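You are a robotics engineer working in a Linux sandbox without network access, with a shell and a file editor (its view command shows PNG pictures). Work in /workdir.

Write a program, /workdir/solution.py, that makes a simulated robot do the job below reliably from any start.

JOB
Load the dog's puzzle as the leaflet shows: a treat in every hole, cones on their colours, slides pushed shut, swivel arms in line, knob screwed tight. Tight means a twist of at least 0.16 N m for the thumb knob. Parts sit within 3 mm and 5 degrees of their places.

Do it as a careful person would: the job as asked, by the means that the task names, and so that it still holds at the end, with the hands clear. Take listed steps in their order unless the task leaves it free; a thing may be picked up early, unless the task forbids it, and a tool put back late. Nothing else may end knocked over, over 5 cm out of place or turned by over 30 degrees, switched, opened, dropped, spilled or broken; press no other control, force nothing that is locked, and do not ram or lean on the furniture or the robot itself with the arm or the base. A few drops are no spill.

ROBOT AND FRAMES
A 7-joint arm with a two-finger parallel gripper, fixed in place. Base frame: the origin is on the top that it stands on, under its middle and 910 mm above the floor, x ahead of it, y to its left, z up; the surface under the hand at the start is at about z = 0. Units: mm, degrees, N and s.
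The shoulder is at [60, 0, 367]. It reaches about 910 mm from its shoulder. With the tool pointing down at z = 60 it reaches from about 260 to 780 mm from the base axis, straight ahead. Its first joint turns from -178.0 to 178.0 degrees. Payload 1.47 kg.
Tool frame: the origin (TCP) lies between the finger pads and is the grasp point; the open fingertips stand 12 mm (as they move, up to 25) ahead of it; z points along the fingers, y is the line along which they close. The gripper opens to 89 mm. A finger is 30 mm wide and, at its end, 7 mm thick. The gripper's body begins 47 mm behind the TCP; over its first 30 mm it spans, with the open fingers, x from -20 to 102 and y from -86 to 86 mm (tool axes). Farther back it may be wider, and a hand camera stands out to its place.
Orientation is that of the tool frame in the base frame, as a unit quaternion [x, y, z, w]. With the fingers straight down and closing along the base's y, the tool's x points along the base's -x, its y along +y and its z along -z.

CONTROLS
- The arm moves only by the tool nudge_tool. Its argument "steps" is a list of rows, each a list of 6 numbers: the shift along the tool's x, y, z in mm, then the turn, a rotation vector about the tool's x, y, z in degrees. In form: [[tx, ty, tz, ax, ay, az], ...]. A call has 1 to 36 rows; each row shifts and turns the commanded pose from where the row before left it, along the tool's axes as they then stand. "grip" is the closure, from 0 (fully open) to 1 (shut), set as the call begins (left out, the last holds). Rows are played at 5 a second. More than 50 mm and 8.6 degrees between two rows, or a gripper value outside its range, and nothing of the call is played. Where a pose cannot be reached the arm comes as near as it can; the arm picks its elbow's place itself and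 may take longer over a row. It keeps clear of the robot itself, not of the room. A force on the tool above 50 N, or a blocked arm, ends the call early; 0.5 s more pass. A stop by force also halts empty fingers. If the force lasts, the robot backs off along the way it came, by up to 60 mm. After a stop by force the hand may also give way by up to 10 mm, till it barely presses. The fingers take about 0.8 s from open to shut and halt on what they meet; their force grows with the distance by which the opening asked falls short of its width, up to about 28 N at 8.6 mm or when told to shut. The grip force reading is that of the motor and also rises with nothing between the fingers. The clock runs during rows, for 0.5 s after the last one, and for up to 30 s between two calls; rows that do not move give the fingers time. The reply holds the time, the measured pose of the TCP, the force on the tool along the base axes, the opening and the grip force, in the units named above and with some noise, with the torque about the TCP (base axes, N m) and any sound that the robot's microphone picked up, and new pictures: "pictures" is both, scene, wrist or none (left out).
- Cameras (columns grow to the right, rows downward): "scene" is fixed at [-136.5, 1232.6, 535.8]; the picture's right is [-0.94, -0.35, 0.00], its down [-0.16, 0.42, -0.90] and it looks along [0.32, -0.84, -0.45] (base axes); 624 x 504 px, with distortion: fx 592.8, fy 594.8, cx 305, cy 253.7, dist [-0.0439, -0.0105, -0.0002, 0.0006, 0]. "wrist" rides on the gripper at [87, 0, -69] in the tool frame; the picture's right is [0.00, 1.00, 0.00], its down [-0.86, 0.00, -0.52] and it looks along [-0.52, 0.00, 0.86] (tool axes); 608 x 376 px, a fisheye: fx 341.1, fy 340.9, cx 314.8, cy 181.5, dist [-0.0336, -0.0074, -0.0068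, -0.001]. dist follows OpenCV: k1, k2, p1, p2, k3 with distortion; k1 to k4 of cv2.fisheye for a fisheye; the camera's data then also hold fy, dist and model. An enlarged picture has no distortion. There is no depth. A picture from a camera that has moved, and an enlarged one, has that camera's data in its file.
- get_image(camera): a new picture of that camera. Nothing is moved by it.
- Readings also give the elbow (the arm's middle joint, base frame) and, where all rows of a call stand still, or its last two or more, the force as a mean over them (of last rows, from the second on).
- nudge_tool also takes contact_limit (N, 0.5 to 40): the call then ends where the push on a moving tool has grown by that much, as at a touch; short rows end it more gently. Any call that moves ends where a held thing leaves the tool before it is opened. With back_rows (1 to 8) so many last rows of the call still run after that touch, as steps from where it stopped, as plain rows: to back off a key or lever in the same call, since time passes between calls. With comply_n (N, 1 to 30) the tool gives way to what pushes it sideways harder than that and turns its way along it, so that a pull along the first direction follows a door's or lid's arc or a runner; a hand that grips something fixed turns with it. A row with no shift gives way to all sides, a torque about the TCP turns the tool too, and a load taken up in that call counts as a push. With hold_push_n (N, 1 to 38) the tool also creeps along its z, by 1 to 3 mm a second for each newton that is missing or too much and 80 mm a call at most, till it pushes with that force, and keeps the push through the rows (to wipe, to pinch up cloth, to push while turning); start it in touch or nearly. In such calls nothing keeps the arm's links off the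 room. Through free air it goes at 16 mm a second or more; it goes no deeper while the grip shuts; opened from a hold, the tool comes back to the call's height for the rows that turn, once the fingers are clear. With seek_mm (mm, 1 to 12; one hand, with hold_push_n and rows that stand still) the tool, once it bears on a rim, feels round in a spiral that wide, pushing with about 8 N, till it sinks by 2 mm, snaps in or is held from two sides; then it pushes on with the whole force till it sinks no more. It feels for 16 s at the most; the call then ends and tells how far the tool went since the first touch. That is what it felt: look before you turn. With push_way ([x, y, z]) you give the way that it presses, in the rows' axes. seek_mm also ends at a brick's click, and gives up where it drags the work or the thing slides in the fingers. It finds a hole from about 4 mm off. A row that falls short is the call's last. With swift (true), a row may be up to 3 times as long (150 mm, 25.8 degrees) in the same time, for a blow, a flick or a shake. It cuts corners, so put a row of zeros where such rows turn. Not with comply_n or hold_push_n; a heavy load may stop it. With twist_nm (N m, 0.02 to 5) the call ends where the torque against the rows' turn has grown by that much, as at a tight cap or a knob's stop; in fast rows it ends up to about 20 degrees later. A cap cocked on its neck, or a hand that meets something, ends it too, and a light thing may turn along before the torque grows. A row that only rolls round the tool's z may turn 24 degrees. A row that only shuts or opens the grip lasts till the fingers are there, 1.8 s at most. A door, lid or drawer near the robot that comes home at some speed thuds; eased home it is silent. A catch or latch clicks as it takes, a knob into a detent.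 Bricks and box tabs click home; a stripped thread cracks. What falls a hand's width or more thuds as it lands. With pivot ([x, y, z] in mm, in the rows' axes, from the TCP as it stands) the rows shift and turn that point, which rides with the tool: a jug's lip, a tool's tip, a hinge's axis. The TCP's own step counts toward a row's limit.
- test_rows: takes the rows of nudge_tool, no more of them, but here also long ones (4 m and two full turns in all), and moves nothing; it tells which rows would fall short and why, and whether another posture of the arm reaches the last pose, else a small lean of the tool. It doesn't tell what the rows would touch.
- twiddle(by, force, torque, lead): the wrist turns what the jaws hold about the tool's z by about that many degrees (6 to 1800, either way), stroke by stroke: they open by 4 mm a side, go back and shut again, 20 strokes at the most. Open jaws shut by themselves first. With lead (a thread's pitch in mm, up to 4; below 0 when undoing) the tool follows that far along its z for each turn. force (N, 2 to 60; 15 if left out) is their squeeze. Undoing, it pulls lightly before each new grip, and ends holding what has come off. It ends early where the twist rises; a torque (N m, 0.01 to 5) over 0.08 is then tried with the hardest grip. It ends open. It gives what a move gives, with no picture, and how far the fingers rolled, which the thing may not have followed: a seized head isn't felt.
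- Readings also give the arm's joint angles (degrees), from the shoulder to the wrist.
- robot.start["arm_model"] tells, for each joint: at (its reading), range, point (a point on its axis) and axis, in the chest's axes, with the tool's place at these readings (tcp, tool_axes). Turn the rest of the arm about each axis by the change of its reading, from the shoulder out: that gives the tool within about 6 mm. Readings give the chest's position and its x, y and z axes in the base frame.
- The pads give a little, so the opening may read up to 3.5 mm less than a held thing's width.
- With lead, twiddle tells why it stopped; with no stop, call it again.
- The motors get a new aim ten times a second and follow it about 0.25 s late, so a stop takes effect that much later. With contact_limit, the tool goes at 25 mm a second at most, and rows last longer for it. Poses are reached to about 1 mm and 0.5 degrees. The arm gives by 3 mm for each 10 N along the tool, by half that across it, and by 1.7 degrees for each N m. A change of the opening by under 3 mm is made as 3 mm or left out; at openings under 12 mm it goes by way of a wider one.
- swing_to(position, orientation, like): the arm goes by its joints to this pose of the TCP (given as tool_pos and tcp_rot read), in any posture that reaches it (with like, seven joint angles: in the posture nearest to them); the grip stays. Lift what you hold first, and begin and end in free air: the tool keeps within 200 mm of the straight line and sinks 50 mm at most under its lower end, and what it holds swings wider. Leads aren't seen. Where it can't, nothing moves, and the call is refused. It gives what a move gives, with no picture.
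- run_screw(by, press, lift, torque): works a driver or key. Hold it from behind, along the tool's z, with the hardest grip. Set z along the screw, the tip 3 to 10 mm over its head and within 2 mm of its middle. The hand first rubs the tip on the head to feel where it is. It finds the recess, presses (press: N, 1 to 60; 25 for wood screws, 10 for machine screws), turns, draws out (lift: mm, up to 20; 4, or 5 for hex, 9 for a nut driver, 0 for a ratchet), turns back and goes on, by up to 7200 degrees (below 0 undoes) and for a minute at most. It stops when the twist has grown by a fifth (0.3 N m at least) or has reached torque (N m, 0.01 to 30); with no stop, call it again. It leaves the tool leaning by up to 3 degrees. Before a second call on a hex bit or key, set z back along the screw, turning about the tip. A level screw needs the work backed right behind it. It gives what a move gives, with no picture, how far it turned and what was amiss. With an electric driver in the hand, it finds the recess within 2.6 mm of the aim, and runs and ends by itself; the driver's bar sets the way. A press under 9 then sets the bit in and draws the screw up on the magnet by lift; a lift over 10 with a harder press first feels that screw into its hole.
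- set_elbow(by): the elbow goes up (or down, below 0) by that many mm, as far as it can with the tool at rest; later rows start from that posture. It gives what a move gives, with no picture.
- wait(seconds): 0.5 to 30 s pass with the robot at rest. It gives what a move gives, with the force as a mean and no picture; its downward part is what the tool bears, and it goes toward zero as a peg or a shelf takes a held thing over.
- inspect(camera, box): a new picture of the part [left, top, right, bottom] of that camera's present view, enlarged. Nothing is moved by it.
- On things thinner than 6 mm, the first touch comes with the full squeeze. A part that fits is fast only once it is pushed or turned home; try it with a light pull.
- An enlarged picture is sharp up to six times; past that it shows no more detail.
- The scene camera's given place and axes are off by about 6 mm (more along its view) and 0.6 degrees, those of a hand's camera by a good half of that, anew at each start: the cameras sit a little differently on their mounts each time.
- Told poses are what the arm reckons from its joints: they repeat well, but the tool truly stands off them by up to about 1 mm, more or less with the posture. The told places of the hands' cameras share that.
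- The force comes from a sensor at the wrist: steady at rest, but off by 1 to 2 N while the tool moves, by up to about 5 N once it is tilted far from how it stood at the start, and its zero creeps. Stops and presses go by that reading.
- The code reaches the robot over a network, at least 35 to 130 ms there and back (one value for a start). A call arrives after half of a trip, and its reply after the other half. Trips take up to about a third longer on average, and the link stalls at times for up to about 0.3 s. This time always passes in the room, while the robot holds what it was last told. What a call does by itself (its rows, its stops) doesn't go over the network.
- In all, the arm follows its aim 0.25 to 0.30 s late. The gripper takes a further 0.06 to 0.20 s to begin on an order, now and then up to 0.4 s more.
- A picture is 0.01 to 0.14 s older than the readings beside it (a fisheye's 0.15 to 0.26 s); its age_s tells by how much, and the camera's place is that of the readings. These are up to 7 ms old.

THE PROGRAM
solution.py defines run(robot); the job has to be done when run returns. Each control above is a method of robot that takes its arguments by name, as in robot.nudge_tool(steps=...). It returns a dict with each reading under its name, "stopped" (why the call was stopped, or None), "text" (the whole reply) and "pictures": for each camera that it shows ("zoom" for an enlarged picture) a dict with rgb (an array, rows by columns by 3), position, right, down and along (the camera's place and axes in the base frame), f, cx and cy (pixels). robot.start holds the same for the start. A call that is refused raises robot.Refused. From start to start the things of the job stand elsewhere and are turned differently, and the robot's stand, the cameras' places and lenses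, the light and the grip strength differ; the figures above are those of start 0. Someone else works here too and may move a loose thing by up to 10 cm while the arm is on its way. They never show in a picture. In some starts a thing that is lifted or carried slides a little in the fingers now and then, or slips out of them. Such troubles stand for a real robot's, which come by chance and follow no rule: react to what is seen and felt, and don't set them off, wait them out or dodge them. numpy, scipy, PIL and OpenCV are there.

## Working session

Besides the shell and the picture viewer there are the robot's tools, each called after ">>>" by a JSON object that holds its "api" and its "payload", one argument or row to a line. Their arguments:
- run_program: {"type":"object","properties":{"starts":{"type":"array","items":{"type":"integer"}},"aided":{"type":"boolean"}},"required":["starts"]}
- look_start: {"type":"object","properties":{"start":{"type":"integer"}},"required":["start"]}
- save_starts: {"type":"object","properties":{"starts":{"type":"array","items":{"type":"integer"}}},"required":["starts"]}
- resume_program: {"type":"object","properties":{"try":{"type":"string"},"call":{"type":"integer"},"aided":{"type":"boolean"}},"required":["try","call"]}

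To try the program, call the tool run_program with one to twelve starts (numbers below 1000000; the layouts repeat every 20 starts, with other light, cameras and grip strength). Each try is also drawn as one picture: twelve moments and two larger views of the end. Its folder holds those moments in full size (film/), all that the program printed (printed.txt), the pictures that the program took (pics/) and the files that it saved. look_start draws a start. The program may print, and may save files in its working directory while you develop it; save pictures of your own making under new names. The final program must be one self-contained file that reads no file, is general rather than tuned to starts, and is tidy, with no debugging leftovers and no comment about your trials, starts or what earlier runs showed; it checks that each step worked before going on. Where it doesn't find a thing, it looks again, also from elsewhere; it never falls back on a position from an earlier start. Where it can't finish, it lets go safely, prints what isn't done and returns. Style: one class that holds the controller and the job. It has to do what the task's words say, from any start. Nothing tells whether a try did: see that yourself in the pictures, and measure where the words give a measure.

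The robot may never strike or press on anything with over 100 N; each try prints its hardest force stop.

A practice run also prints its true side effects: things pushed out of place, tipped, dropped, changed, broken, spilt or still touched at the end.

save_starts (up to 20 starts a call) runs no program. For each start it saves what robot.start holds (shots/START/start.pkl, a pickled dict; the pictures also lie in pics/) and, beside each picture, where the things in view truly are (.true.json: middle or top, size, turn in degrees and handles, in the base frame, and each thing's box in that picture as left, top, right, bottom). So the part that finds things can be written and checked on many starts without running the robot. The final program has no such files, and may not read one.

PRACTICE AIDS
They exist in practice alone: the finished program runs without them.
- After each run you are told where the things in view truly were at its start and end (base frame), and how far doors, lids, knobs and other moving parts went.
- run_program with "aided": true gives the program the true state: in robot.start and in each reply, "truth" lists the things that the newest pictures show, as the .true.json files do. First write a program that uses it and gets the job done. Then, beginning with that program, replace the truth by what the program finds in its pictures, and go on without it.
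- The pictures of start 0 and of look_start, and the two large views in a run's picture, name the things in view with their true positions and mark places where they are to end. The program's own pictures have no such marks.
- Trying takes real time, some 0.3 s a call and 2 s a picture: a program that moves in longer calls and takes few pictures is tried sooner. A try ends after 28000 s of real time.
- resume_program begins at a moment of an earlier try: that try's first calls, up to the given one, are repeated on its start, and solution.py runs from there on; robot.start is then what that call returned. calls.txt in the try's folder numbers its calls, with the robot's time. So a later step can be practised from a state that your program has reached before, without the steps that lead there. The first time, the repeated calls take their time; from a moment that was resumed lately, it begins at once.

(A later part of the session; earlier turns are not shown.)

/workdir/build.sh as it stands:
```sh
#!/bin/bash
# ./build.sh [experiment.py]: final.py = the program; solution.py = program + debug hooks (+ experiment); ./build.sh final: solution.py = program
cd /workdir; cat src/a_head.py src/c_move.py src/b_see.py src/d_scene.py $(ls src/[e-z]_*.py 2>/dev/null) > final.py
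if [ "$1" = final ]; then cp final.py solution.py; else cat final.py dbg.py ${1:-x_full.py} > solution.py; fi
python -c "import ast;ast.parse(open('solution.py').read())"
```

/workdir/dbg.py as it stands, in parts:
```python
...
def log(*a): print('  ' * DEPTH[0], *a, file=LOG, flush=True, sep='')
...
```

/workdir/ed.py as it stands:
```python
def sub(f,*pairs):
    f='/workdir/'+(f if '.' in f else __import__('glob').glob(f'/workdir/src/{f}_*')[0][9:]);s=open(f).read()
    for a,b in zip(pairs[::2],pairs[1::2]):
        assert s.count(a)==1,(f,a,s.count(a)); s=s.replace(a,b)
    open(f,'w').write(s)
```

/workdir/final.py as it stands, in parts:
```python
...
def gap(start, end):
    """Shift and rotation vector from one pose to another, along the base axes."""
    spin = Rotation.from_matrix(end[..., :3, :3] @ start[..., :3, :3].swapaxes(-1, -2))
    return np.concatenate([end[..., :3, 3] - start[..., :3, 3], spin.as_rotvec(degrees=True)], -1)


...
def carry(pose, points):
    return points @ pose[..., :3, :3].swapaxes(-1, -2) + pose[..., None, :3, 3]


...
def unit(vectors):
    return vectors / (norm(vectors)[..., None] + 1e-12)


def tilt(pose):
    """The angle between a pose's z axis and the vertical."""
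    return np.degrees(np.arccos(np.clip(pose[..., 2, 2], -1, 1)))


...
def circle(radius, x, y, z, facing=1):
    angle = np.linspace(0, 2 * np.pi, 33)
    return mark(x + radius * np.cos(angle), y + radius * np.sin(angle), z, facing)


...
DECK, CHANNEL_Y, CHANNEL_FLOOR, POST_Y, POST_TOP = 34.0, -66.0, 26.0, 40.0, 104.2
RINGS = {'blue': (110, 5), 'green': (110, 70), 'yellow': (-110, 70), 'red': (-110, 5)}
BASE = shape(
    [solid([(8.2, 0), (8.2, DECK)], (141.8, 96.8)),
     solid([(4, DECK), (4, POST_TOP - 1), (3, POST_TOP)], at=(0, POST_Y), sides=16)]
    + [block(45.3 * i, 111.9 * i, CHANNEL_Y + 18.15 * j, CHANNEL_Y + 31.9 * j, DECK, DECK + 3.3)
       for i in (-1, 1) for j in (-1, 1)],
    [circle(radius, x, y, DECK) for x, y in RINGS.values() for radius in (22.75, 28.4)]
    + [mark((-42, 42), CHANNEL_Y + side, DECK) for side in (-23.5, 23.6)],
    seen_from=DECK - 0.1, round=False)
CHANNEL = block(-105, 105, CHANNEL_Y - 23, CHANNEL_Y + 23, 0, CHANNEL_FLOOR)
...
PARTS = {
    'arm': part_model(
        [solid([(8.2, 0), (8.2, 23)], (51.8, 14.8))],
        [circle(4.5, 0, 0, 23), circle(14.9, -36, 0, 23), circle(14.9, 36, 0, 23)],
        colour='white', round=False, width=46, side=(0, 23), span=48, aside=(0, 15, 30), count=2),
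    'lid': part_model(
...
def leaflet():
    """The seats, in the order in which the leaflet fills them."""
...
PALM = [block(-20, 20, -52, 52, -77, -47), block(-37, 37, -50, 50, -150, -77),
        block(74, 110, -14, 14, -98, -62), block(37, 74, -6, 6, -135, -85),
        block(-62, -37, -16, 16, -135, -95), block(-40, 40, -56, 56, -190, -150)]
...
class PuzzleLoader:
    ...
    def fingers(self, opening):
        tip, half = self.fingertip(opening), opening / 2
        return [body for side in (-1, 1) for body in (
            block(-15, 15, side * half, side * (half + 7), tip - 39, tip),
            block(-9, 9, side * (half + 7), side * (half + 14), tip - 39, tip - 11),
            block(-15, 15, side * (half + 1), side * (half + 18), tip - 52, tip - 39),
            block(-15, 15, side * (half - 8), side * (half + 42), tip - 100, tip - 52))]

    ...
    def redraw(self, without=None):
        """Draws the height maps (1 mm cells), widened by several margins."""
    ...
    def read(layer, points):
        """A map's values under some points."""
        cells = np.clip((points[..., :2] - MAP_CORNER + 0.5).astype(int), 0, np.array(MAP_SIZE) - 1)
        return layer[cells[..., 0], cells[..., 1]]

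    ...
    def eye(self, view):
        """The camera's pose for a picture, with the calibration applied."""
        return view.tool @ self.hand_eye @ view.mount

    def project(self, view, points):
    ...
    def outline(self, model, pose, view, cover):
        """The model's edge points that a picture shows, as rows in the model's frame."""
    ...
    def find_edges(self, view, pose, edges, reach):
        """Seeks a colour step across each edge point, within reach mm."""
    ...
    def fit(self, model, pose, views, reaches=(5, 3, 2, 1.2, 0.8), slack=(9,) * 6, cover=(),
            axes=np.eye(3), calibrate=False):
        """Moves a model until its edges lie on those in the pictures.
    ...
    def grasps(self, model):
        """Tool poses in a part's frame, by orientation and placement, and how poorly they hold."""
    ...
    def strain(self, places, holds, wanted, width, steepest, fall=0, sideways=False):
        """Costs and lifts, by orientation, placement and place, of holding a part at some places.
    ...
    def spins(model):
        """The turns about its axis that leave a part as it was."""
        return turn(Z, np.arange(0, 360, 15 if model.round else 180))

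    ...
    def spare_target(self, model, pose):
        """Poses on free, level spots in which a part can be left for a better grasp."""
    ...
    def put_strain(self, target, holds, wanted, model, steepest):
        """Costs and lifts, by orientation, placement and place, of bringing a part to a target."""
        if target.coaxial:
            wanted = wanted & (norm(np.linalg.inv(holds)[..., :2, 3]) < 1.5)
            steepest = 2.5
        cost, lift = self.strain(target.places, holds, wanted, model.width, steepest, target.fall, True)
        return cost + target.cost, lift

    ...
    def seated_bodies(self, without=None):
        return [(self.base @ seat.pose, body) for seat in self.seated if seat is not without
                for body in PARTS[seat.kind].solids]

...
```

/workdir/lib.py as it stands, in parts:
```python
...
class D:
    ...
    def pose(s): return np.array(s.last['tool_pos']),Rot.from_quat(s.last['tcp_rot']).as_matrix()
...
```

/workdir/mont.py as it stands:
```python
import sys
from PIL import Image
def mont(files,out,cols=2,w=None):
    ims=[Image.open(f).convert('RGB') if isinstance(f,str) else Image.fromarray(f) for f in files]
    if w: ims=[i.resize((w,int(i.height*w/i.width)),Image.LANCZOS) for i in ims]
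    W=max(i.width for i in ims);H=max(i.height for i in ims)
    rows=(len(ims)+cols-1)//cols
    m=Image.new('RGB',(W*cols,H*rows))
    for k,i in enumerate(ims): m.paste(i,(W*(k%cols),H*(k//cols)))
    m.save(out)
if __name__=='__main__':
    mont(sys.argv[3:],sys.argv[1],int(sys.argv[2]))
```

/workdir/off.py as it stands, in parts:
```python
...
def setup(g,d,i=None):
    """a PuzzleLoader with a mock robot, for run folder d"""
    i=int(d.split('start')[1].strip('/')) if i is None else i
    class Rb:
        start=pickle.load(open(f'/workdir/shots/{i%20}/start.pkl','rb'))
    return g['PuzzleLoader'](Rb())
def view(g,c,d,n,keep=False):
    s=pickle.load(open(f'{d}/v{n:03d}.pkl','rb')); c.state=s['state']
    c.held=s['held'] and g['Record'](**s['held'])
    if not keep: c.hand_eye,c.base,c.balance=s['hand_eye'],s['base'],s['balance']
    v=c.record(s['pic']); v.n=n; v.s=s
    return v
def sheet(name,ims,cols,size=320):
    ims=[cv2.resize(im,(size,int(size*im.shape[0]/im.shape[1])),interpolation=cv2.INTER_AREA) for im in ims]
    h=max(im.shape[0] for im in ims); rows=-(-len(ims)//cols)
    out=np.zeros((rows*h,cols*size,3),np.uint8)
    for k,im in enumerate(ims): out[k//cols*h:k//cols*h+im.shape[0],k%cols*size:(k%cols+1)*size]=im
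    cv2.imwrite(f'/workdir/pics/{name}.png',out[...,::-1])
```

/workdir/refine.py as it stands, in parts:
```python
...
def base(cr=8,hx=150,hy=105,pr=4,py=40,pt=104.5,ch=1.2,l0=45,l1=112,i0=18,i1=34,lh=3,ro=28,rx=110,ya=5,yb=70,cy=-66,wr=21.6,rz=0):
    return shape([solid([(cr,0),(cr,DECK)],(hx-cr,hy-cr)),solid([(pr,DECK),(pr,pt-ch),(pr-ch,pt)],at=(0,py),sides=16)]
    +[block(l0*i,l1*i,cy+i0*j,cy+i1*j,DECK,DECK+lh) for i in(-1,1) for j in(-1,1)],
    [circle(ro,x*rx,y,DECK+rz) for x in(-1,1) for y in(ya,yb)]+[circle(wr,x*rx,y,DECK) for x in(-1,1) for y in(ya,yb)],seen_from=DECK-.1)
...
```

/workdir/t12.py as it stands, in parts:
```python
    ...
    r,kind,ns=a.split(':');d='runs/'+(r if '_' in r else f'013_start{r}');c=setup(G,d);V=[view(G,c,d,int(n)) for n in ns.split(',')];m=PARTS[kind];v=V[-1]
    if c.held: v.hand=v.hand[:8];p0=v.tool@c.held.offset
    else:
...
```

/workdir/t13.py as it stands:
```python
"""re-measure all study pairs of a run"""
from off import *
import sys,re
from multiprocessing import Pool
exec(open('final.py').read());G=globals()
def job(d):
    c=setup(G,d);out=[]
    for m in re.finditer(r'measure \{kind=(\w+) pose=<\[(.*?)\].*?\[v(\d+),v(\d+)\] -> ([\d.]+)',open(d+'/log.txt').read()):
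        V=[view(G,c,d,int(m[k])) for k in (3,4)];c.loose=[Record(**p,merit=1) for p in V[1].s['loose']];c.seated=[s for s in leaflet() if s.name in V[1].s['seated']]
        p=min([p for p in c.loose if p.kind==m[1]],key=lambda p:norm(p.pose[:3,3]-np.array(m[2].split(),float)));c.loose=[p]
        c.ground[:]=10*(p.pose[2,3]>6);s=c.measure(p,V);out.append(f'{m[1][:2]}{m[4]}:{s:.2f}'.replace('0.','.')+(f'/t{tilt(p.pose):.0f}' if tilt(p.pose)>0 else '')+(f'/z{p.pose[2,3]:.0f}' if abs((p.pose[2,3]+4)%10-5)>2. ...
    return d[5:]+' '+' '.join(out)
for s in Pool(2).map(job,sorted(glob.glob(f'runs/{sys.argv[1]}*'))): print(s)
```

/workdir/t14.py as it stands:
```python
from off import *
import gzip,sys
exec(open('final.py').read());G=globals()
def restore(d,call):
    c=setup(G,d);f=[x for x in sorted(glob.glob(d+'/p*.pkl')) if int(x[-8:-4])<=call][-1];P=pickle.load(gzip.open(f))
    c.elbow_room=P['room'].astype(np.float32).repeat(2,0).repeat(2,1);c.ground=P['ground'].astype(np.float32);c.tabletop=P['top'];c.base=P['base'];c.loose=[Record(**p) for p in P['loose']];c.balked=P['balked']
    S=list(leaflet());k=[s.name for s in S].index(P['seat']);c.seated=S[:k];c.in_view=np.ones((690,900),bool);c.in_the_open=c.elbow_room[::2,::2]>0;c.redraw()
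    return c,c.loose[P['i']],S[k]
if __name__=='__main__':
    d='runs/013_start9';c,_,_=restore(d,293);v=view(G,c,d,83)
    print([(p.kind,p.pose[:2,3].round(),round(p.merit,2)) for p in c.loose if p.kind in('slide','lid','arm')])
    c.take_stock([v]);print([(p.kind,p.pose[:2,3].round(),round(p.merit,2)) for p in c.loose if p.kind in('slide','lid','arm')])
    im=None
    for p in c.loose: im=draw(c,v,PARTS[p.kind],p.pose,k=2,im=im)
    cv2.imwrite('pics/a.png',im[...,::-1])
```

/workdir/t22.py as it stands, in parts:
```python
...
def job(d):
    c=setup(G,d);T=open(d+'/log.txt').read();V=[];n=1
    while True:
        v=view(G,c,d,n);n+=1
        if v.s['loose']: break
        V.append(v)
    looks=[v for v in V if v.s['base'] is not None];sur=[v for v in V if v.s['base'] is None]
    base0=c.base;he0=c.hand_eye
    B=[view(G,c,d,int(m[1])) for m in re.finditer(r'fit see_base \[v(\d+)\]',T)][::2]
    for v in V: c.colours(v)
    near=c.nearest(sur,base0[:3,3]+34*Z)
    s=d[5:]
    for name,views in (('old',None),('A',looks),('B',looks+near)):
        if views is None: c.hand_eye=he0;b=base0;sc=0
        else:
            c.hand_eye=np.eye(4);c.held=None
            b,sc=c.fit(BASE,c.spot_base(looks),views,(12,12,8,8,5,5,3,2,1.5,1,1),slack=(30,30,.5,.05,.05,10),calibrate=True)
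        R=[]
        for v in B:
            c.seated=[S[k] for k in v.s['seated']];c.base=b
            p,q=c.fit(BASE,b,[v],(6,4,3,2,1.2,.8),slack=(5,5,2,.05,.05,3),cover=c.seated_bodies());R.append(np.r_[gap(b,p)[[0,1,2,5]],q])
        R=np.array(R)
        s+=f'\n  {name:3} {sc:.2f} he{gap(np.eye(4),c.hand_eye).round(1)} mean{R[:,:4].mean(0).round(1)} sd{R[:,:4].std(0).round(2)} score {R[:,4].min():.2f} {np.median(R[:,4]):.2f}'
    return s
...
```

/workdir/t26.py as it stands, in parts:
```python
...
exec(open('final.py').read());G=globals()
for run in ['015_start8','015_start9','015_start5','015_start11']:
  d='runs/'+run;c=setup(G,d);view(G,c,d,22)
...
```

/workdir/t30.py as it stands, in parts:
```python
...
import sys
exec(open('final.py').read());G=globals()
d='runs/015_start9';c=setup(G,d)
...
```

```bash
cd /workdir; grep -n ">fill knob" runs/015_start7/log.txt; sed -n '/>fill knob/,+75p' runs/015_start7/log.txt | grep -v "^ *leg\|best_put" | cut -c1-170
```

```text
828:>fill knob @1786.8 #1127
>fill knob @1786.8 #1127
  >study {kind=knob pose=<[ 502.5 -138.9   -0.7] y1.3 t3.2> merit=1.10} @1786.8 #1127
    measure {kind=knob pose=<[ 502.5 -138.9   -0.7] y1.3 t3.2> merit=1.10} [v280,v282] -> 0.93 (1.1)
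  <study -> {kind=knob pose=<[ 489.1 -137.7   16.2] y-5.5 t89.9> merit=2.00} (2.0)
  plan {kind=knob pose=<[ 489.1 -137.7   16.2] y-5.5 t89.9> merit=2.00} knob -> {cost=108.92 hold=<[16.5  0.   1.7] y180.0 t80.0> direct=False} (1.3)
  >pick {kind=knob pose=<[ 489.1 -137.7   16.2] y-5.5 t89.9> merit=2.00} {cost=108.92 hold=<[16.5  0.   1.7] y180.0 t80.0> direct=False} @1806.9 #1137
    . #1138 nudge_tool g=0.58 [488.3, -215.3, 214.0] F[0.4, -0.1, -0.5] w37.7 0.0N   
    fit pick [v283] 0.88 d[ 0.2  0.3 -0.1  0.   0.   0. ]
    lower <[ 491.  -137.6   32.6] y174.5 t10.1> -> True (0.0)
    . #1147 nudge_tool g=0.76 [490.0, -137.8, 32.1] F[-0.1, 0.1, -0.3] w29.9 21.8N   
  <pick -> True (0.3)
  >set_aside  @1840.3 #1149
    fit see_held [v284] 0.84 d[1.6 0.8 0.  0.1 0.6 0.3]
    see_held  -> True (0.1)
    fit see_held [v285] 0.78 d[-0.4  0.2  0.9 -0.2 -0.  -0. ]
    fit see_held [v285] 0.27 d[-0.2  0.5 -0.8 -2.   0.  -0.1]
    fit see_held [v285] 0.79 d[ -0.4   0.7   0.2 -12.    0.   -0.1]
    fit see_held [v285] 0.79 d[-0.4 -0.   1.7 11.5 -0.  -0. ]
    fit see_held [v285] 0.47 d[-0.3  2.7  4.4 -1.8 -0.1  0.1]
    fit see_held [v285] 0.36 d[-0.3  0.2  0.2 -6.4 -0.  -0. ]
    fit see_held [v285] 0.40 d[-0.4  0.2 -2.   6.7 -0.   0. ]
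    fit see_held [v285] 0.14 d[-0.   0.1  0.8 -3.9  0.   0.1]
    see_held  -> True (0.2)
    . #1161 nudge_tool g=-1.00 [348.8, -150.3, 40.9] F[-0.3, 0.4, 0.8] w29.6 21.3N stopped in row 8: the force on the tool changed by as much as was asked; the commanded 
    lower <[ 349.5 -148.8   40.2] y89.7 t10.6> 6 -> True (0.0)
    . #1162 nudge_tool g=0.59 [348.8, -150.3, 40.8] F[0.2, 0.3, -0.1] w36.7 0.0N   
  <set_aside -> True (0.6)
  >study {kind=knob pose=<[ 350.  -148.5   24.6] y42.2 t90.0> merit=2.00} @1867.4 #1163
    measure {kind=knob pose=<[ 350.  -148.5   24.6] y42.2 t90.0> merit=2.00} [v287,v289] -> 0.51 (1.5)
    measure {kind=knob pose=<[ 360.2 -164.8   10.9] y0.6 t1.6> merit=1.33} [v291,v293] -> 0.39 (1.5)
  <study -> None (4.8)
  >study {kind=knob pose=<[ 345.1 -165.3    8.4] y32.5 t14.3> merit=0.73} @1886.6 #1180
    measure {kind=knob pose=<[ 345.1 -165.3    8.4] y32.5 t14.3> merit=0.73} [v295,v297] -> 0.87 (1.5)
  <study -> {kind=knob pose=<[ 343.5 -150.7   25.9] y90.5 t90.1> merit=2.00} (2.3)
  plan {kind=knob pose=<[ 343.5 -150.7   25.9] y90.5 t90.1> merit=2.00} knob -> {cost=98.32 hold=<[-16.9   0.   14. ] y0.0 t90.0> direct=False} (2.6)
  >pick {kind=knob pose=<[ 343.5 -150.7   25.9] y90.5 t90.1> merit=2.00} {cost=98.32 hold=<[-16.9   0.   14. ] y0.0 t90.0> direct=False} @1894.4 #1188
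    . #1189 nudge_tool g=0.58 [384.9, -164.1, 164.7] F[0.0, 0.2, -0.4] w36.7 0.1N   
    fit pick [v298] 0.86 d[-0.1  0.7 -0.   0.   0.   0. ]
    lower <[ 343.5 -164.    42.7] y-89.5 t0.2> -> True (0.0)
    . #1197 nudge_tool g=0.76 [343.4, -164.1, 43.1] F[0.0, 0.4, -0.1] w29.9 22.0N   
  <pick -> True (0.2)
  >set_aside  @1915.5 #1199
    fit see_held [v299] 0.80 d[-0.7  0.  -1.1  0.1  0.  -0.4]
    fit see_held [v299] 0.80 d[-0.8  0.3  4.6 -0.2  0.  -0.3]
    see_held  -> True (0.1)
    fit see_held [v300] 0.79 d[-0.2 -0.2  0.4  0.3  0.  -0.1]
    fit see_held [v300] 0.78 d[-0.2 -0.   6.1  0.1  0.  -0.1]
    fit see_held [v300] 0.47 d[-0.1  0.9  0.8  4.6  0.   0. ]
    fit see_held [v300] 0.78 d[ -0.2  -0.2  -2.  -11.2  -0.1  -0.2]
    fit see_held [v300] 0.31 d[-0.   1.7  5.4 11.2  0.1 -0. ]
    fit see_held [v300] 0.34 d[  0.3  -0.8   1.8 -10.5  -0.1   0.1]
    fit see_held [v300] 0.41 d[-0.2 -4.6 -1.4 -9.  -0.1 -0.1]
    fit see_held [v300] 0.18 d[ -0.1  -1.    0.1 -11.3  -0.1  -0. ]
    see_held  -> True (0.2)
    . #1206 nudge_tool g=-1.00 [350.5, -162.7, 42.9] F[0.5, 0.0, 0.0] w29.6 22.0N stopped in row 9: the force on the tool changed by as much as was asked; the commanded p
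    lower <[ 351.  -162.6   42.5] y-89.7 t0.2> 6 -> True (0.0)
    . #1207 nudge_tool g=0.59 [350.5, -162.7, 42.9] F[0.3, 0.2, -0.3] w36.7 0.0N   
  <set_aside -> True (0.5)
  >study {kind=knob pose=<[ 350.  -148.5   24.6] y-90.0 t90.0> merit=2.00} @1927.2 #1208
    measure {kind=knob pose=<[ 350.  -148.5   24.6] y-90.0 t90.0> merit=2.00} [v302,v304] -> 0.92 (0.2)
  <study -> {kind=knob pose=<[ 349.2 -148.6   25.5] y90.2 t90.2> merit=2.00} (1.1)
  plan {kind=knob pose=<[ 349.2 -148.6   25.5] y90.2 t90.2> merit=2.00} knob -> {cost=98.31 hold=<[-16.9   0.   14. ] y0.0 t90.0> direct=False} (2.5)
  >pick {kind=knob pose=<[ 349.2 -148.6   25.5] y90.2 t90.2> merit=2.00} {cost=98.31 hold=<[-16.9   0.   14. ] y0.0 t90.0> direct=False} @1933.9 #1216
    . #1217 nudge_tool g=0.58 [312.4, -159.8, 169.9] F[0.2, 0.3, -0.3] w36.7 0.1N   
    fit pick [v305] 0.84 d[-0.1  0.  -0.   0.   0.  -0. ]
    lower <[ 349.2 -162.6   42.3] y-89.8 t0.2> -> True (0.0)
    . #1225 nudge_tool g=0.76 [349.3, -162.8, 42.5] F[0.1, 0.3, -0.1] w29.6 21.9N   
```

```bash
cd /workdir; python - <<'E'
from ed import sub
sub('a',"[circle(18.5, 0, 0, 0, -1)]","[circle(16.4, 0, 0, 0, -1)]")
E
./build.sh; cat > t31.py <<'E'
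from t14 import *
for run,call in [a.split(':') for a in sys.argv[1:]]:
    c,part,seat=restore('runs/'+run,int(call));m=PARTS[part.kind];holds,sl=c.grasps(m);c.redraw(part)
    picks,_=c.strain(part.pose@c.spins(m),holds,sl<1e4,m.width,66);T=c.spare_target(m,part.pose);cost=sl+picks.min(2)
    puts,_=c.put_strain(T,holds,cost<400,m,66);t=tilt(T.places).round()
    print(run,call,part.kind,part.pose[:3,3],tilt(part.pose).round())
    for l in np.unique(t):
        tot=cost+puts[...,t==l].min(2);i=np.unravel_index(tot.argmin(),tot.shape);k=np.flatnonzero(t==l)[puts[i][t==l].argmin()]
        print('  lean',l,'tot %.0f slack %.0f pick %.0f put %.0f (target %.0f)'%(tot[i],sl[i],picks[i].min(),puts[i][k],T.cost[k]),'tool leans',(180-tilt(part.pose@c.spins(m)[picks[i].argmin()]@holds[i])).round(),(180-tilt(T.places[k]@holds[i])).round(),T.places[k][:2,3].round())
E
python t31.py 015_start7:1137 015_start7:1216 015_start9:414; sed -n '/>fill knob/,$p' runs/015_start7/log.txt | grep "plan \|<study" | cut -c1-170 | tail -12
```

```text
015_start7 1137 knob [ 489.1  -137.74   16.18] 90.0
  lean 0.0 tot 10106 slack 6 pick 13 put 10087 (target 6) tool leans 15.0 90.0 [ 350. -160.]
  lean 8.0 tot 10100 slack 6 pick 13 put 10081 (target 14) tool leans 15.0 82.0 [ 348. -160.]
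  lean 90.0 tot 59 slack 6 pick 3 put 50 (target 48) tool leans 10.0 10.0 [ 350. -148.]
015_start7 1216 knob [ 349.23 -148.6    25.47] 90.0
  lean 0.0 tot 55 slack 4 pick 17 put 34 (target 1) tool leans 40.0 50.0 [ 350. -160.]
  lean 8.0 tot 51 slack 4 pick 17 put 30 (target 9) tool leans 40.0 42.0 [ 350. -162.]
  lean 90.0 tot 48 slack 4 pick 0 put 44 (target 43) tool leans 0.0 0.0 [ 350. -148.]
015_start9 414 blue [425.96 438.69  33.11] 120.0
  lean 0.0 tot 10168 slack 4 pick 11 put 10153 (target 9) tool leans 13.0 120.0 [310. 480.]
  lean 15.0 tot 10142 slack 4 pick 11 put 10127 (target 17) tool leans 13.0 105.0 [304. 480.]
  lean 90.0 tot 78 slack 4 pick 11 put 63 (target 47) tool leans 13.0 30.0 [322. 502.]
  lean 122.0 tot 65 slack 4 pick 7 put 54 (target 53) tool leans 16.0 8.0 [321. 498.]
  <study -> {kind=knob pose=<[ 351.2 -148.6   24.2] y90.5 t90.4> merit=2.00} (1.1)
  plan {kind=knob pose=<[ 351.2 -148.6   24.2] y90.5 t90.4> merit=2.00} knob -> {cost=98.27 hold=<[-16.9   0.   14. ] y0.0 t90.0> direct=False} (2.2)
  <study -> {kind=knob pose=<[ 349.5 -148.    25.4] y90.1 t90.0> merit=2.00} (1.2)
  plan {kind=knob pose=<[ 349.5 -148.    25.4] y90.1 t90.0> merit=2.00} knob -> {cost=98.33 hold=<[-16.9   0.   14. ] y0.0 t90.0> direct=False} (2.7)
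  <study -> {kind=knob pose=<[ 352.3 -149.4   24.3] y90.4 t90.1> merit=2.00} (1.2)
  plan {kind=knob pose=<[ 352.3 -149.4   24.3] y90.4 t90.1> merit=2.00} knob -> {cost=98.26 hold=<[-16.9   0.   14. ] y0.0 t90.0> direct=False} (2.5)
  <study -> {kind=knob pose=<[ 350.4 -148.8   25.2] y90.5 t90.1> merit=2.00} (1.2)
  plan {kind=knob pose=<[ 350.4 -148.8   25.2] y90.5 t90.1> merit=2.00} knob -> {cost=98.30 hold=<[-16.9   0.   14. ] y0.0 t90.0> direct=False} (2.8)
  <study -> {kind=knob pose=<[ 350.5 -148.3   25.2] y90.7 t90.1> merit=2.00} (1.2)
  plan {kind=knob pose=<[ 350.5 -148.3   25.2] y90.7 t90.1> merit=2.00} knob -> {cost=98.31 hold=<[-16.9   0.   14. ] y0.0 t90.0> direct=False} (2.8)
  <study -> {kind=knob pose=<[ 349.7 -148.4   24. ] y90.4 t90.2> merit=2.00} (1.2)
  plan {kind=knob pose=<[ 349.7 -148.4   24. ] y90.4 t90.2> merit=2.00} knob -> {cost=98.27 hold=<[-16.9   0.   14. ] y0.0 t90.0> direct=False} (2.3)
```

```bash
cd /workdir; python - <<'E'
from ed import sub
sub('e',"{lean: 20 + lean / 5 for lean","{lean: 45 + lean / 2.5 for lean")
E
./build.sh; tail -22 runs/015_start7/log.txt | cut -c1-170; sed -n '/>fill yellow cone/,/<fill/p' runs/015_start7/log.txt | grep -v "^ *leg\|best_put\|see_held\|see_base  " | cut -c1-150 | head -70
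```

```text
  see_base  -> True (0.2)
  fit see_seat [v353] 0.78 d[0.2 0.2 0.5 0.3 0.3 0.1]
  fit see_seat [v353] 0.82 d[ 0.2 -0.1  0.2 -1.4  4.4 -4.8]
  see_seat lower swivel arm -> [ 0.2 -0.1  0.2 -1.2  4.5  0.2] (0.1)
  leg curved tight 10/17 cost 15 6s -> True <[344.6 176.7 190.7] y40.0 t10.0>
  fit see_base [v354] 0.91 d[ 1.1 -1.   0.2 -0.   0.  -0. ]
  see_base  -> True (0.2)
  fit see_seat [v355] 0.87 d[ 0.   0.1  0.  -1.2  0.5  0.6]
  see_seat lower swivel arm -> [ 0.   0.1  0.  -1.2  0.5  0.6] (0.1)
<misfit -> 0.41 (1.0)
>misfit upper swivel arm @2206.4 #1418
  fit see_base [v356] 0.91 d[-0. -0.  0. -0.  0. -0.]
  see_base  -> True (0.2)
  fit see_seat [v357] 0.90 d[ 0.5  0.5 -0.2  0.9 -0.7 -0.4]
  see_seat upper swivel arm -> [ 0.5  0.5 -0.2  0.9 -0.7 -0.4] (0.1)
<misfit -> 0.34 (0.3)
>misfit lid @2206.4 #1420
  fit see_base [v358] 0.91 d[-0. -0.  0. -0.  0. -0.]
  see_base  -> True (0.2)
  fit see_seat [v359] 0.99 d[ 0.2  0.2 -0.4 -0.6  0.   0.4]
  see_seat lid -> [ 0.2  0.2 -0.4 -0.6  0.   0.4] (0.1)
<misfit -> 0.22 (0.2)
>fill yellow cone @924.7 #573
  >study {kind=yellow pose=<[131.2 741.7   0.5] y1.8 t1.0> merit=2.17} @924.7 #573
    measure {kind=yellow pose=<[131.2 741.7   0.5] y1.8 t1.0> merit=2.17} [v147,v149] -> 1.00 (0.1)
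  <study -> {kind=yellow pose=<[132.6 743.3   0.5] y3.1 t0.0> merit=2.00} (2.7)
  plan {kind=yellow pose=<[132.6 743.3   0.5] y3.1 t0.0> merit=2.00} yellow cone -> {cost=4.66 hold=<[-4.1  0.  39.5] y0.0 t10.0> direct=True} (0.9)
  >pick {kind=yellow pose=<[132.6 743.3   0.5] y3.1 t0.0> merit=2.00} {cost=4.66 hold=<[-4.1  0.  39.5] y0.0 t10.0> direct=True} @950.8 #585
    . #586 nudge_tool g=0.44 [112.7, 709.0, 170.4] F[0.6, 0.1, 0.1] w49.0 0.0N   
    fit pick [v150] 1.00 d[ 0.5 -0.8 -0.1 -0.   0.   0. ]
    lower <[132.3 738.5  39.9] y78.1 t10.0> -> True (0.0)
    . #593 nudge_tool g=0.57 [132.3, 738.0, 40.4] F[0.6, -0.2, 0.2] w42.2 18.3N   
  <pick -> True (0.1)
  >place yellow cone @968.8 #595
    >line_up yellow cone arr(1, 4, 4) @968.8 #595
      fit see_base [v151] 0.88 d[ 1.5 -0.1 -0.2 -0.  -0.   0. ]
      fit see_base [v152] 0.64 d[ 2.   0.5  1.6  0.  -0.   0. ]
    <line_up -> arr(1, 4, 4) (0.4)
    . #611 nudge_tool g=-1.00 [326.9, 263.3, 74.0] F[0.2, 0.1, 0.4] w42.2 18.1N stopped in row 4: the force on the tool changed by as much as was aske
    lower <[326.8 263.5  66.7] y55.6 t10.1> 1 -> False (0.0)
    >line_up yellow cone arr(1, 4, 4) @994.4 #612
      fit see_base [v154] 0.62 d[ 0.9  0.1  0.6  0.  -0.   0. ]
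    <line_up -> arr(1, 4, 4) (0.2)
    . #621 nudge_tool g=-1.00 [327.0, 264.1, 74.0] F[0.4, -0.3, 0.3] w42.2 18.0N stopped in row 4: the force on the tool changed by as much as was ask
    lower <[327.3 263.6  67. ] y55.6 t9.9> 1 -> False (0.0)
    >line_up yellow cone arr(1, 4, 4) @1003.4 #622
      fit see_base [v156] 0.60 d[ 0.2 -0.1  0.5  0.  -0.   0.1]
    <line_up -> arr(1, 4, 4) (0.2)
    . #631 nudge_tool g=-1.00 [328.0, 264.1, 74.1] F[0.3, -0.5, 0.7] w42.2 18.4N stopped in row 4: the force on the tool changed by as much as was ask
    lower <[328.3 264.3  67.2] y55.5 t9.7> 1 -> False (0.0)
    >line_up yellow cone arr(1, 4, 4) @1012.5 #632
      fit see_base [v158] 0.62 d[ 0.1  0.  -0.1  0.  -0.  -0.1]
    <line_up -> arr(1, 4, 4) (0.2)
    . #641 nudge_tool g=-1.00 [326.4, 263.7, 73.8] F[0.2, -0.5, 0.2] w42.2 17.6N stopped in row 4: the force on the tool changed by as much as was ask
    lower <[326.5 263.6  67.1] y55.4 t9.7> 1 -> False (0.0)
    >line_up yellow cone arr(1, 4, 4) @1021.6 #642
      fit see_base [v160] 0.63 d[ 0.3  0.4  0.1  0.  -0.   0.1]
    <line_up -> arr(1, 4, 4) (0.2)
    . #651 nudge_tool g=-1.00 [327.9, 263.5, 74.3] F[0.1, -0.1, 0.5] w42.2 18.4N stopped in row 4: the force on the tool changed by as much as was ask
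    lower <[327.7 263.9  67.5] y55.6 t9.1> 1 -> False (0.0)
    >line_up yellow cone arr(1, 4, 4) @1030.4 #652
      fit see_base [v162] 0.62 d[-0.3 -0.1  0.1  0.  -0.  -0.1]
    <line_up -> arr(1, 4, 4) (0.2)
    . #661 nudge_tool g=-1.00 [328.2, 263.7, 74.0] F[0.3, -0.3, 0.1] w42.2 19.3N stopped in row 4: the force on the tool changed by as much as was ask
    lower <[328.  265.   67.1] y55.4 t8.8> 1 -> False (0.0)
    >line_up yellow cone arr(1, 4, 4) @1039.3 #662
      fit see_base [v164] 0.60 d[ 0.3 -0.1 -0.2  0.  -0.   0. ]
    <line_up -> arr(1, 4, 4) (0.2)
    . #671 nudge_tool g=-1.00 [327.7, 263.3, 73.7] F[0.2, -0.2, 0.7] w42.2 18.0N stopped in row 4: the force on the tool changed by as much as was ask
    lower <[328.2 262.9  67.2] y55.4 t8.4> 1 -> False (0.0)
    . #672 nudge_tool g=-1.00 [325.1, 263.8, 63.6] F[0.0, -0.8, 0.8] w42.2 18.8N stopped in row 5: it sank and bears again, or is held from two sides;
    lower <[325.1 263.8  67.2] y55.4 t8.4> 1 -> True (0.0)
    . #675 nudge_tool g=0.45 [325.2, 263.6, 66.5] F[0.3, 0.1, 0.4] w49.0 0.1N   
  <place -> True (2.2)
  >misfit yellow cone @1058.5 #676
    fit see_base [v166] 0.56 d[-1.5  0.2 -0.9 -0.  -0.   0.5]
    fit see_seat [v167] 0.96 d[-3.  -0.2 -2.7 -0.3  0.   1.4]
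    see_seat yellow cone -> [-3.  -0.2 -2.7 -0.3  0.   0. ] (0.1)
    fit see_base [v168] 0.89 d[-2.8 -0.8 -2.6 -0.  -0.  -0. ]
    fit see_seat [v169] 0.98 d[ 0.5  0.8 -0.4 -0.  -0.1 -0.4]
    see_seat yellow cone -> [ 0.5  0.8 -0.4 -0.  -0.1 -0. ] (0.1)
  <misfit -> 0.38 (0.5)
<fill -> 0.38 (6.5)
```

```bash
cd /workdir; cat > t32.py <<'E'
"""t32.py run n ...: base fit overlay"""
from off import *
import sys
exec(open('final.py').read());G=globals();ims=[];S=list(leaflet())
d='runs/'+sys.argv[1];c=setup(G,d)
for n in sys.argv[2:]:
    v=view(G,c,d,int(n));c.seated=S[:len(v.s['seated'])];cover=c.seated_bodies()
    p,s=c.fit(BASE,c.base,[v],(6,4,3,2,1.2,.8),slack=(5,5,2,.05,.05,3),cover=cover);print(n,round(s,2),gap(c.base,p),p[:3,3])
    im=(255*(v.rgb/255.)**.7).astype(np.uint8);e=c.outline(BASE,p,v,cover);h=c.find_edges(v,p,e,1.5);ok=h.trust*(abs(h.offset)<.35+.45*h.pixel)
    for u,o in zip(c.project(v,h.points),ok): cv2.circle(im,(int(u[0]*8),int(u[1]*8)),14,(int(255*(1-o)),int(255*o),255*int(o==0)),-1,cv2.LINE_AA,3)
    cv2.putText(im,f'{n} {s:.2f}',(5,25),0,.8,(255,0,0),2);ims.append(im)
sheet('a',ims,2,700)
E
python t32.py 015_start7 151 152 154 168
```

```text
151 0.89 [ 1.49 -0.02 -0.16 -0.05 -0.    0.01] [278.35 145.13   0.68]
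152 0.64 [ 1.97  0.46  1.63  0.01 -0.    0.05] [280.3  145.55   2.24]
154 0.62 [ 0.89  0.11  0.57  0.01 -0.    0.  ] [281.18 145.68   2.81]
168 0.89 [-2.85 -0.84 -2.59 -0.05 -0.03 -0.02] [278.97 144.97   0.6 ]
```

View /workdir/pics/a.png

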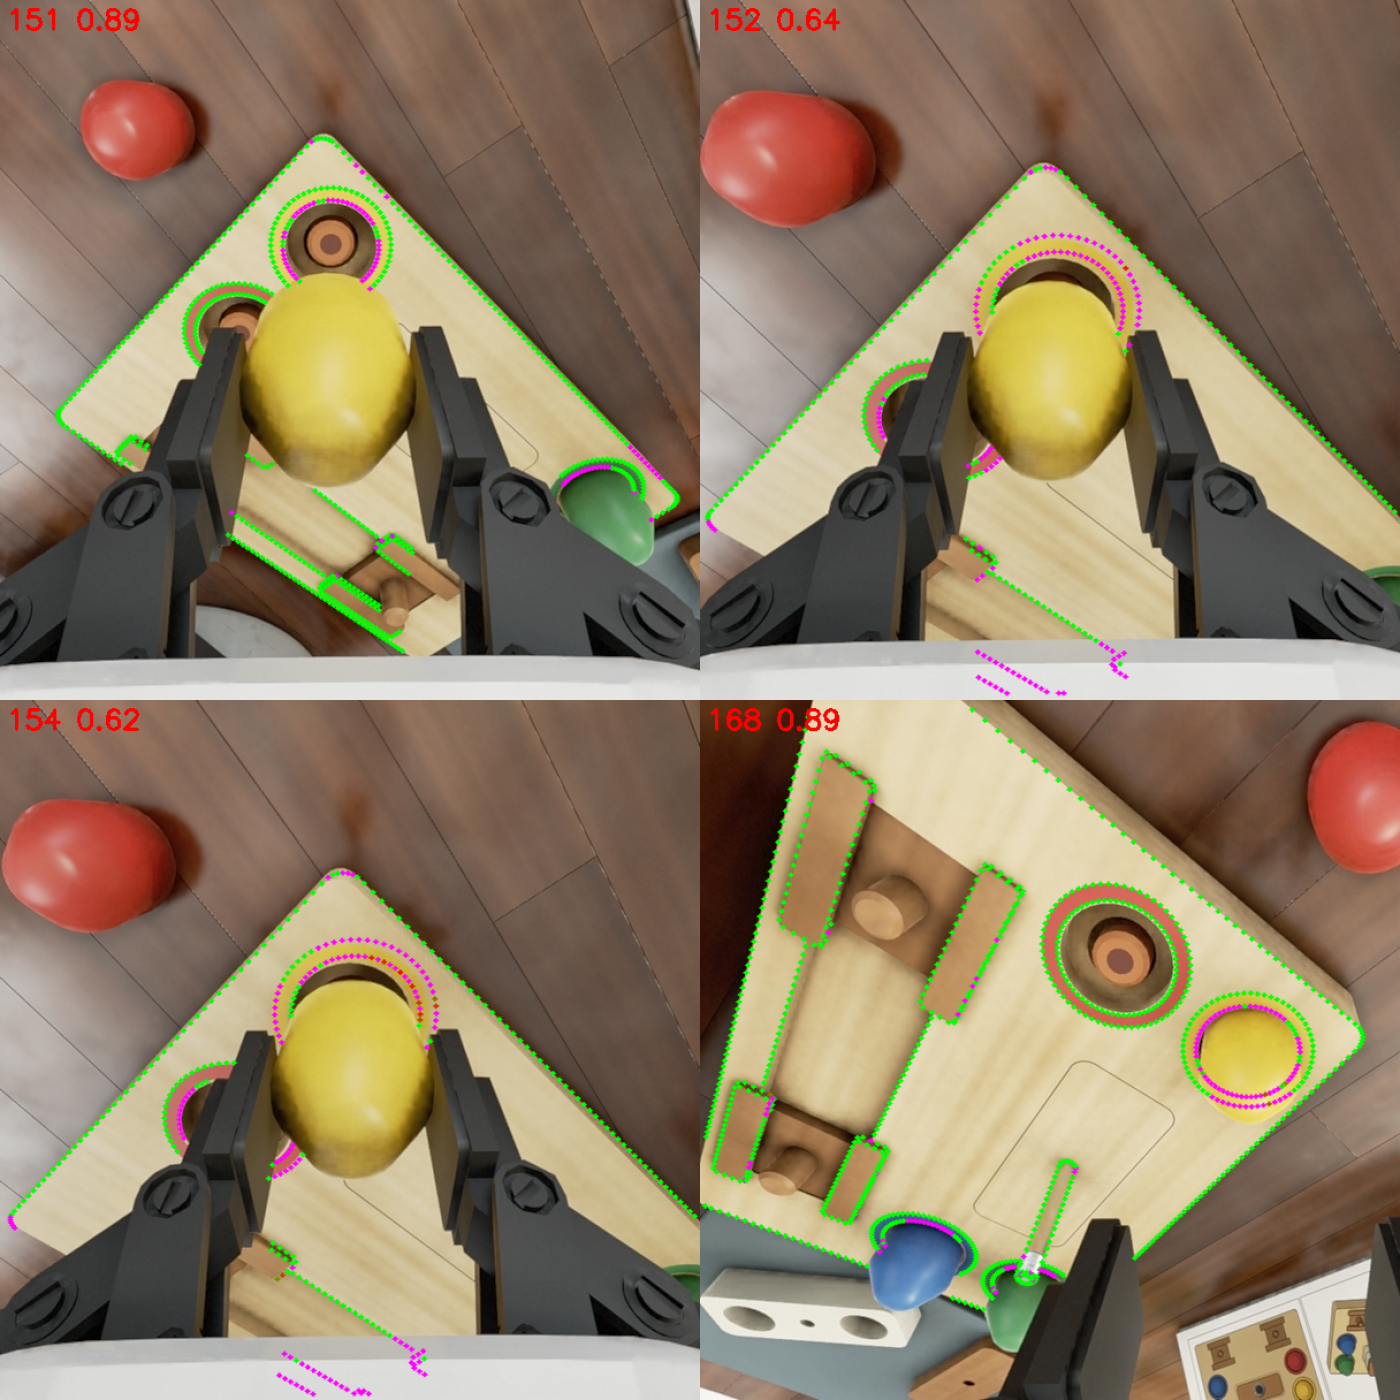

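```bash
cd /workdir; python - <<'E'
from ed import sub
sub('b',"for body in self.fingers(self.state['gripper_width'])]","for body in self.fingers(self.state['gripper_width']) + PALM[:1]]",
'''        toward = carry(np.linalg.inv(pose), eye[None]) - edges[:, :3]
        left, right = (toward * edges[:, 6:9]).sum(1) > 0, (toward * edges[:, 9:12]).sum(1) > 0
        edges = edges[(left != right) | (left & (edges[:, 13] > 0))]
''','''        toward = unit(carry(np.linalg.inv(pose), eye[None]) - edges[:, :3])
        left, right = (toward * edges[:, 6:9]).sum(1), (toward * edges[:, 9:12]).sum(1)
        # A crease beside a face that is seen edge-on can't be told from the outline behind it.
        edges = edges[(left * right < 0) | ((np.minimum(left, right) > GRAZING) & (edges[:, 13] > 0))]
''')
sub('a',"CREDIBLE = 1.35 ","GRAZING = 0.2                       # the sine of the angle under which a face counts as edge-on\nCREDIBLE = 1.35 ",
"[circle(radius, x, y, DECK) for x, y in RINGS.values() for radius in (22.75, 28.4)]","""[circle(radius, *place, DECK) for colour, place in RINGS.items()
     for radius in (21.7 if colour == 'yellow' else 22.75, 28.4)]""")
E
./build.sh; sed -i 's/v.hand\[:8\]/v.hand[:9]/' show.py t12.py; cat > t33.py <<'E'
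from off import *
import sys,re
src=open('final.py').read()
for name,rep in (('old',[('GRAZING = 0.2','GRAZING = 0.0')]),('graze',[]),('graze+bottom',[('seen_from=DECK - 0.1, ','')]),('graze.3+bottom',[('seen_from=DECK - 0.1, ',''),('GRAZING = 0.2','GRAZING = 0.3')])):
    s=src
    for a,b in rep: assert a in s; s=s.replace(a,b)
    G={};exec(s,G);S=list(G['leaflet']());out={0:[],1:[]}
    for run in ('015_start7','015_start5','015_start17','015_start11'):
        d='runs/'+run;c=setup(G,d);R={0:[],1:[]}
        for n in re.findall(r'fit see_base \[v(\d+)\]',open(d+'/log.txt').read())[::2]:
            v=view(G,c,d,int(n));c.seated=S[:len(v.s['seated'])];cover=c.seated_bodies();b=G['shift'](*c.base[:3,3])@G['turn'](G['Z'],G['heading'](c.base[:,0]))
            f=[c.fit(G['BASE'],b,[v],r,slack=(5,5,2,.05,.05,3),cover=cover) for r in ((6,4,3,2,1.2,.8),(2,1.5,1.2,.8))]
            for k,(p,sc) in enumerate((f[0],max(f,key=lambda x:x[1]))): R[k].append([*p[:3,3],G['heading'](p[:,0]),sc,int(n)])
        for k in R: r=np.array(R[k]);r[:,:4]-=np.median(r[:,:4],0);out[k].append(r)
    for k in out:
        r=np.vstack(out[k]);print(name,k,len(r),'rms',r[:,:4].std(0),'max',abs(r[:,:4]).max(0),'score q',np.quantile(r[:,4],[0,.05,.2,.5]),r[r[:,4]<.72,5])
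E
python t33.py
```

```text
old 0 112 rms [0.88 0.55 0.57 0.06] max [3.79 1.6  3.15 0.53] score q [0.62 0.84 0.9  0.93] [154. 158. 162. 166.]
old 1 112 rms [0.9  0.54 0.59 0.03] max [3.77 1.6  3.15 0.12] score q [0.62 0.84 0.9  0.93] [154. 158. 162. 166.]
graze 0 112 rms [0.59 0.53 0.24 0.04] max [1.42 1.59 0.66 0.13] score q [0.81 0.84 0.9  0.93] []
graze 1 112 rms [0.59 0.53 0.24 0.04] max [1.42 1.59 0.66 0.13] score q [0.81 0.85 0.9  0.93] []
graze+bottom 0 112 rms [0.6  0.55 0.23 0.04] max [1.84 1.82 0.68 0.14] score q [0.78 0.86 0.9  0.93] []
graze+bottom 1 112 rms [0.6  0.55 0.23 0.04] max [1.84 1.83 0.68 0.14] score q [0.78 0.86 0.9  0.94] []
graze.3+bottom 0 112 rms [0.61 0.56 0.23 0.04] max [1.94 1.83 0.68 0.14] score q [0.81 0.85 0.9  0.93] []
graze.3+bottom 1 112 rms [0.61 0.56 0.23 0.04] max [1.94 1.83 0.68 0.14] score q [0.81 0.85 0.9  0.93] []
```

```bash
cd /workdir; ./build.sh; cat x_full.py; python t13.py 015_start7 2>&1 | tail -8 | cut -c1-200
```

```text
def run(robot):
    c = PuzzleLoader(Spy(robot))
    try: c.load()
    except Exception: log(traceback.format_exc()); print('CRASH', traceback.format_exc()[-300:])
    print(c.state['t'], 's', CALLS[0], 'calls', round(time.process_time()), 'cpu', {k: round(v) for k, v in STAT.items()})
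015_start7 tr21:.99 tr26:.94 tr36:.95 tr46:.97 tr56:.97 tr66:.96 tr76:.91 sl86:.97 sl96:.97/t11/z5 bl106:.97 gr116:.99 gr132:.90/t91 gr139:.97/t90 ye149:1.00 re173:.99 ar183:1.00 ar199:1.00 tr208:.94 
```

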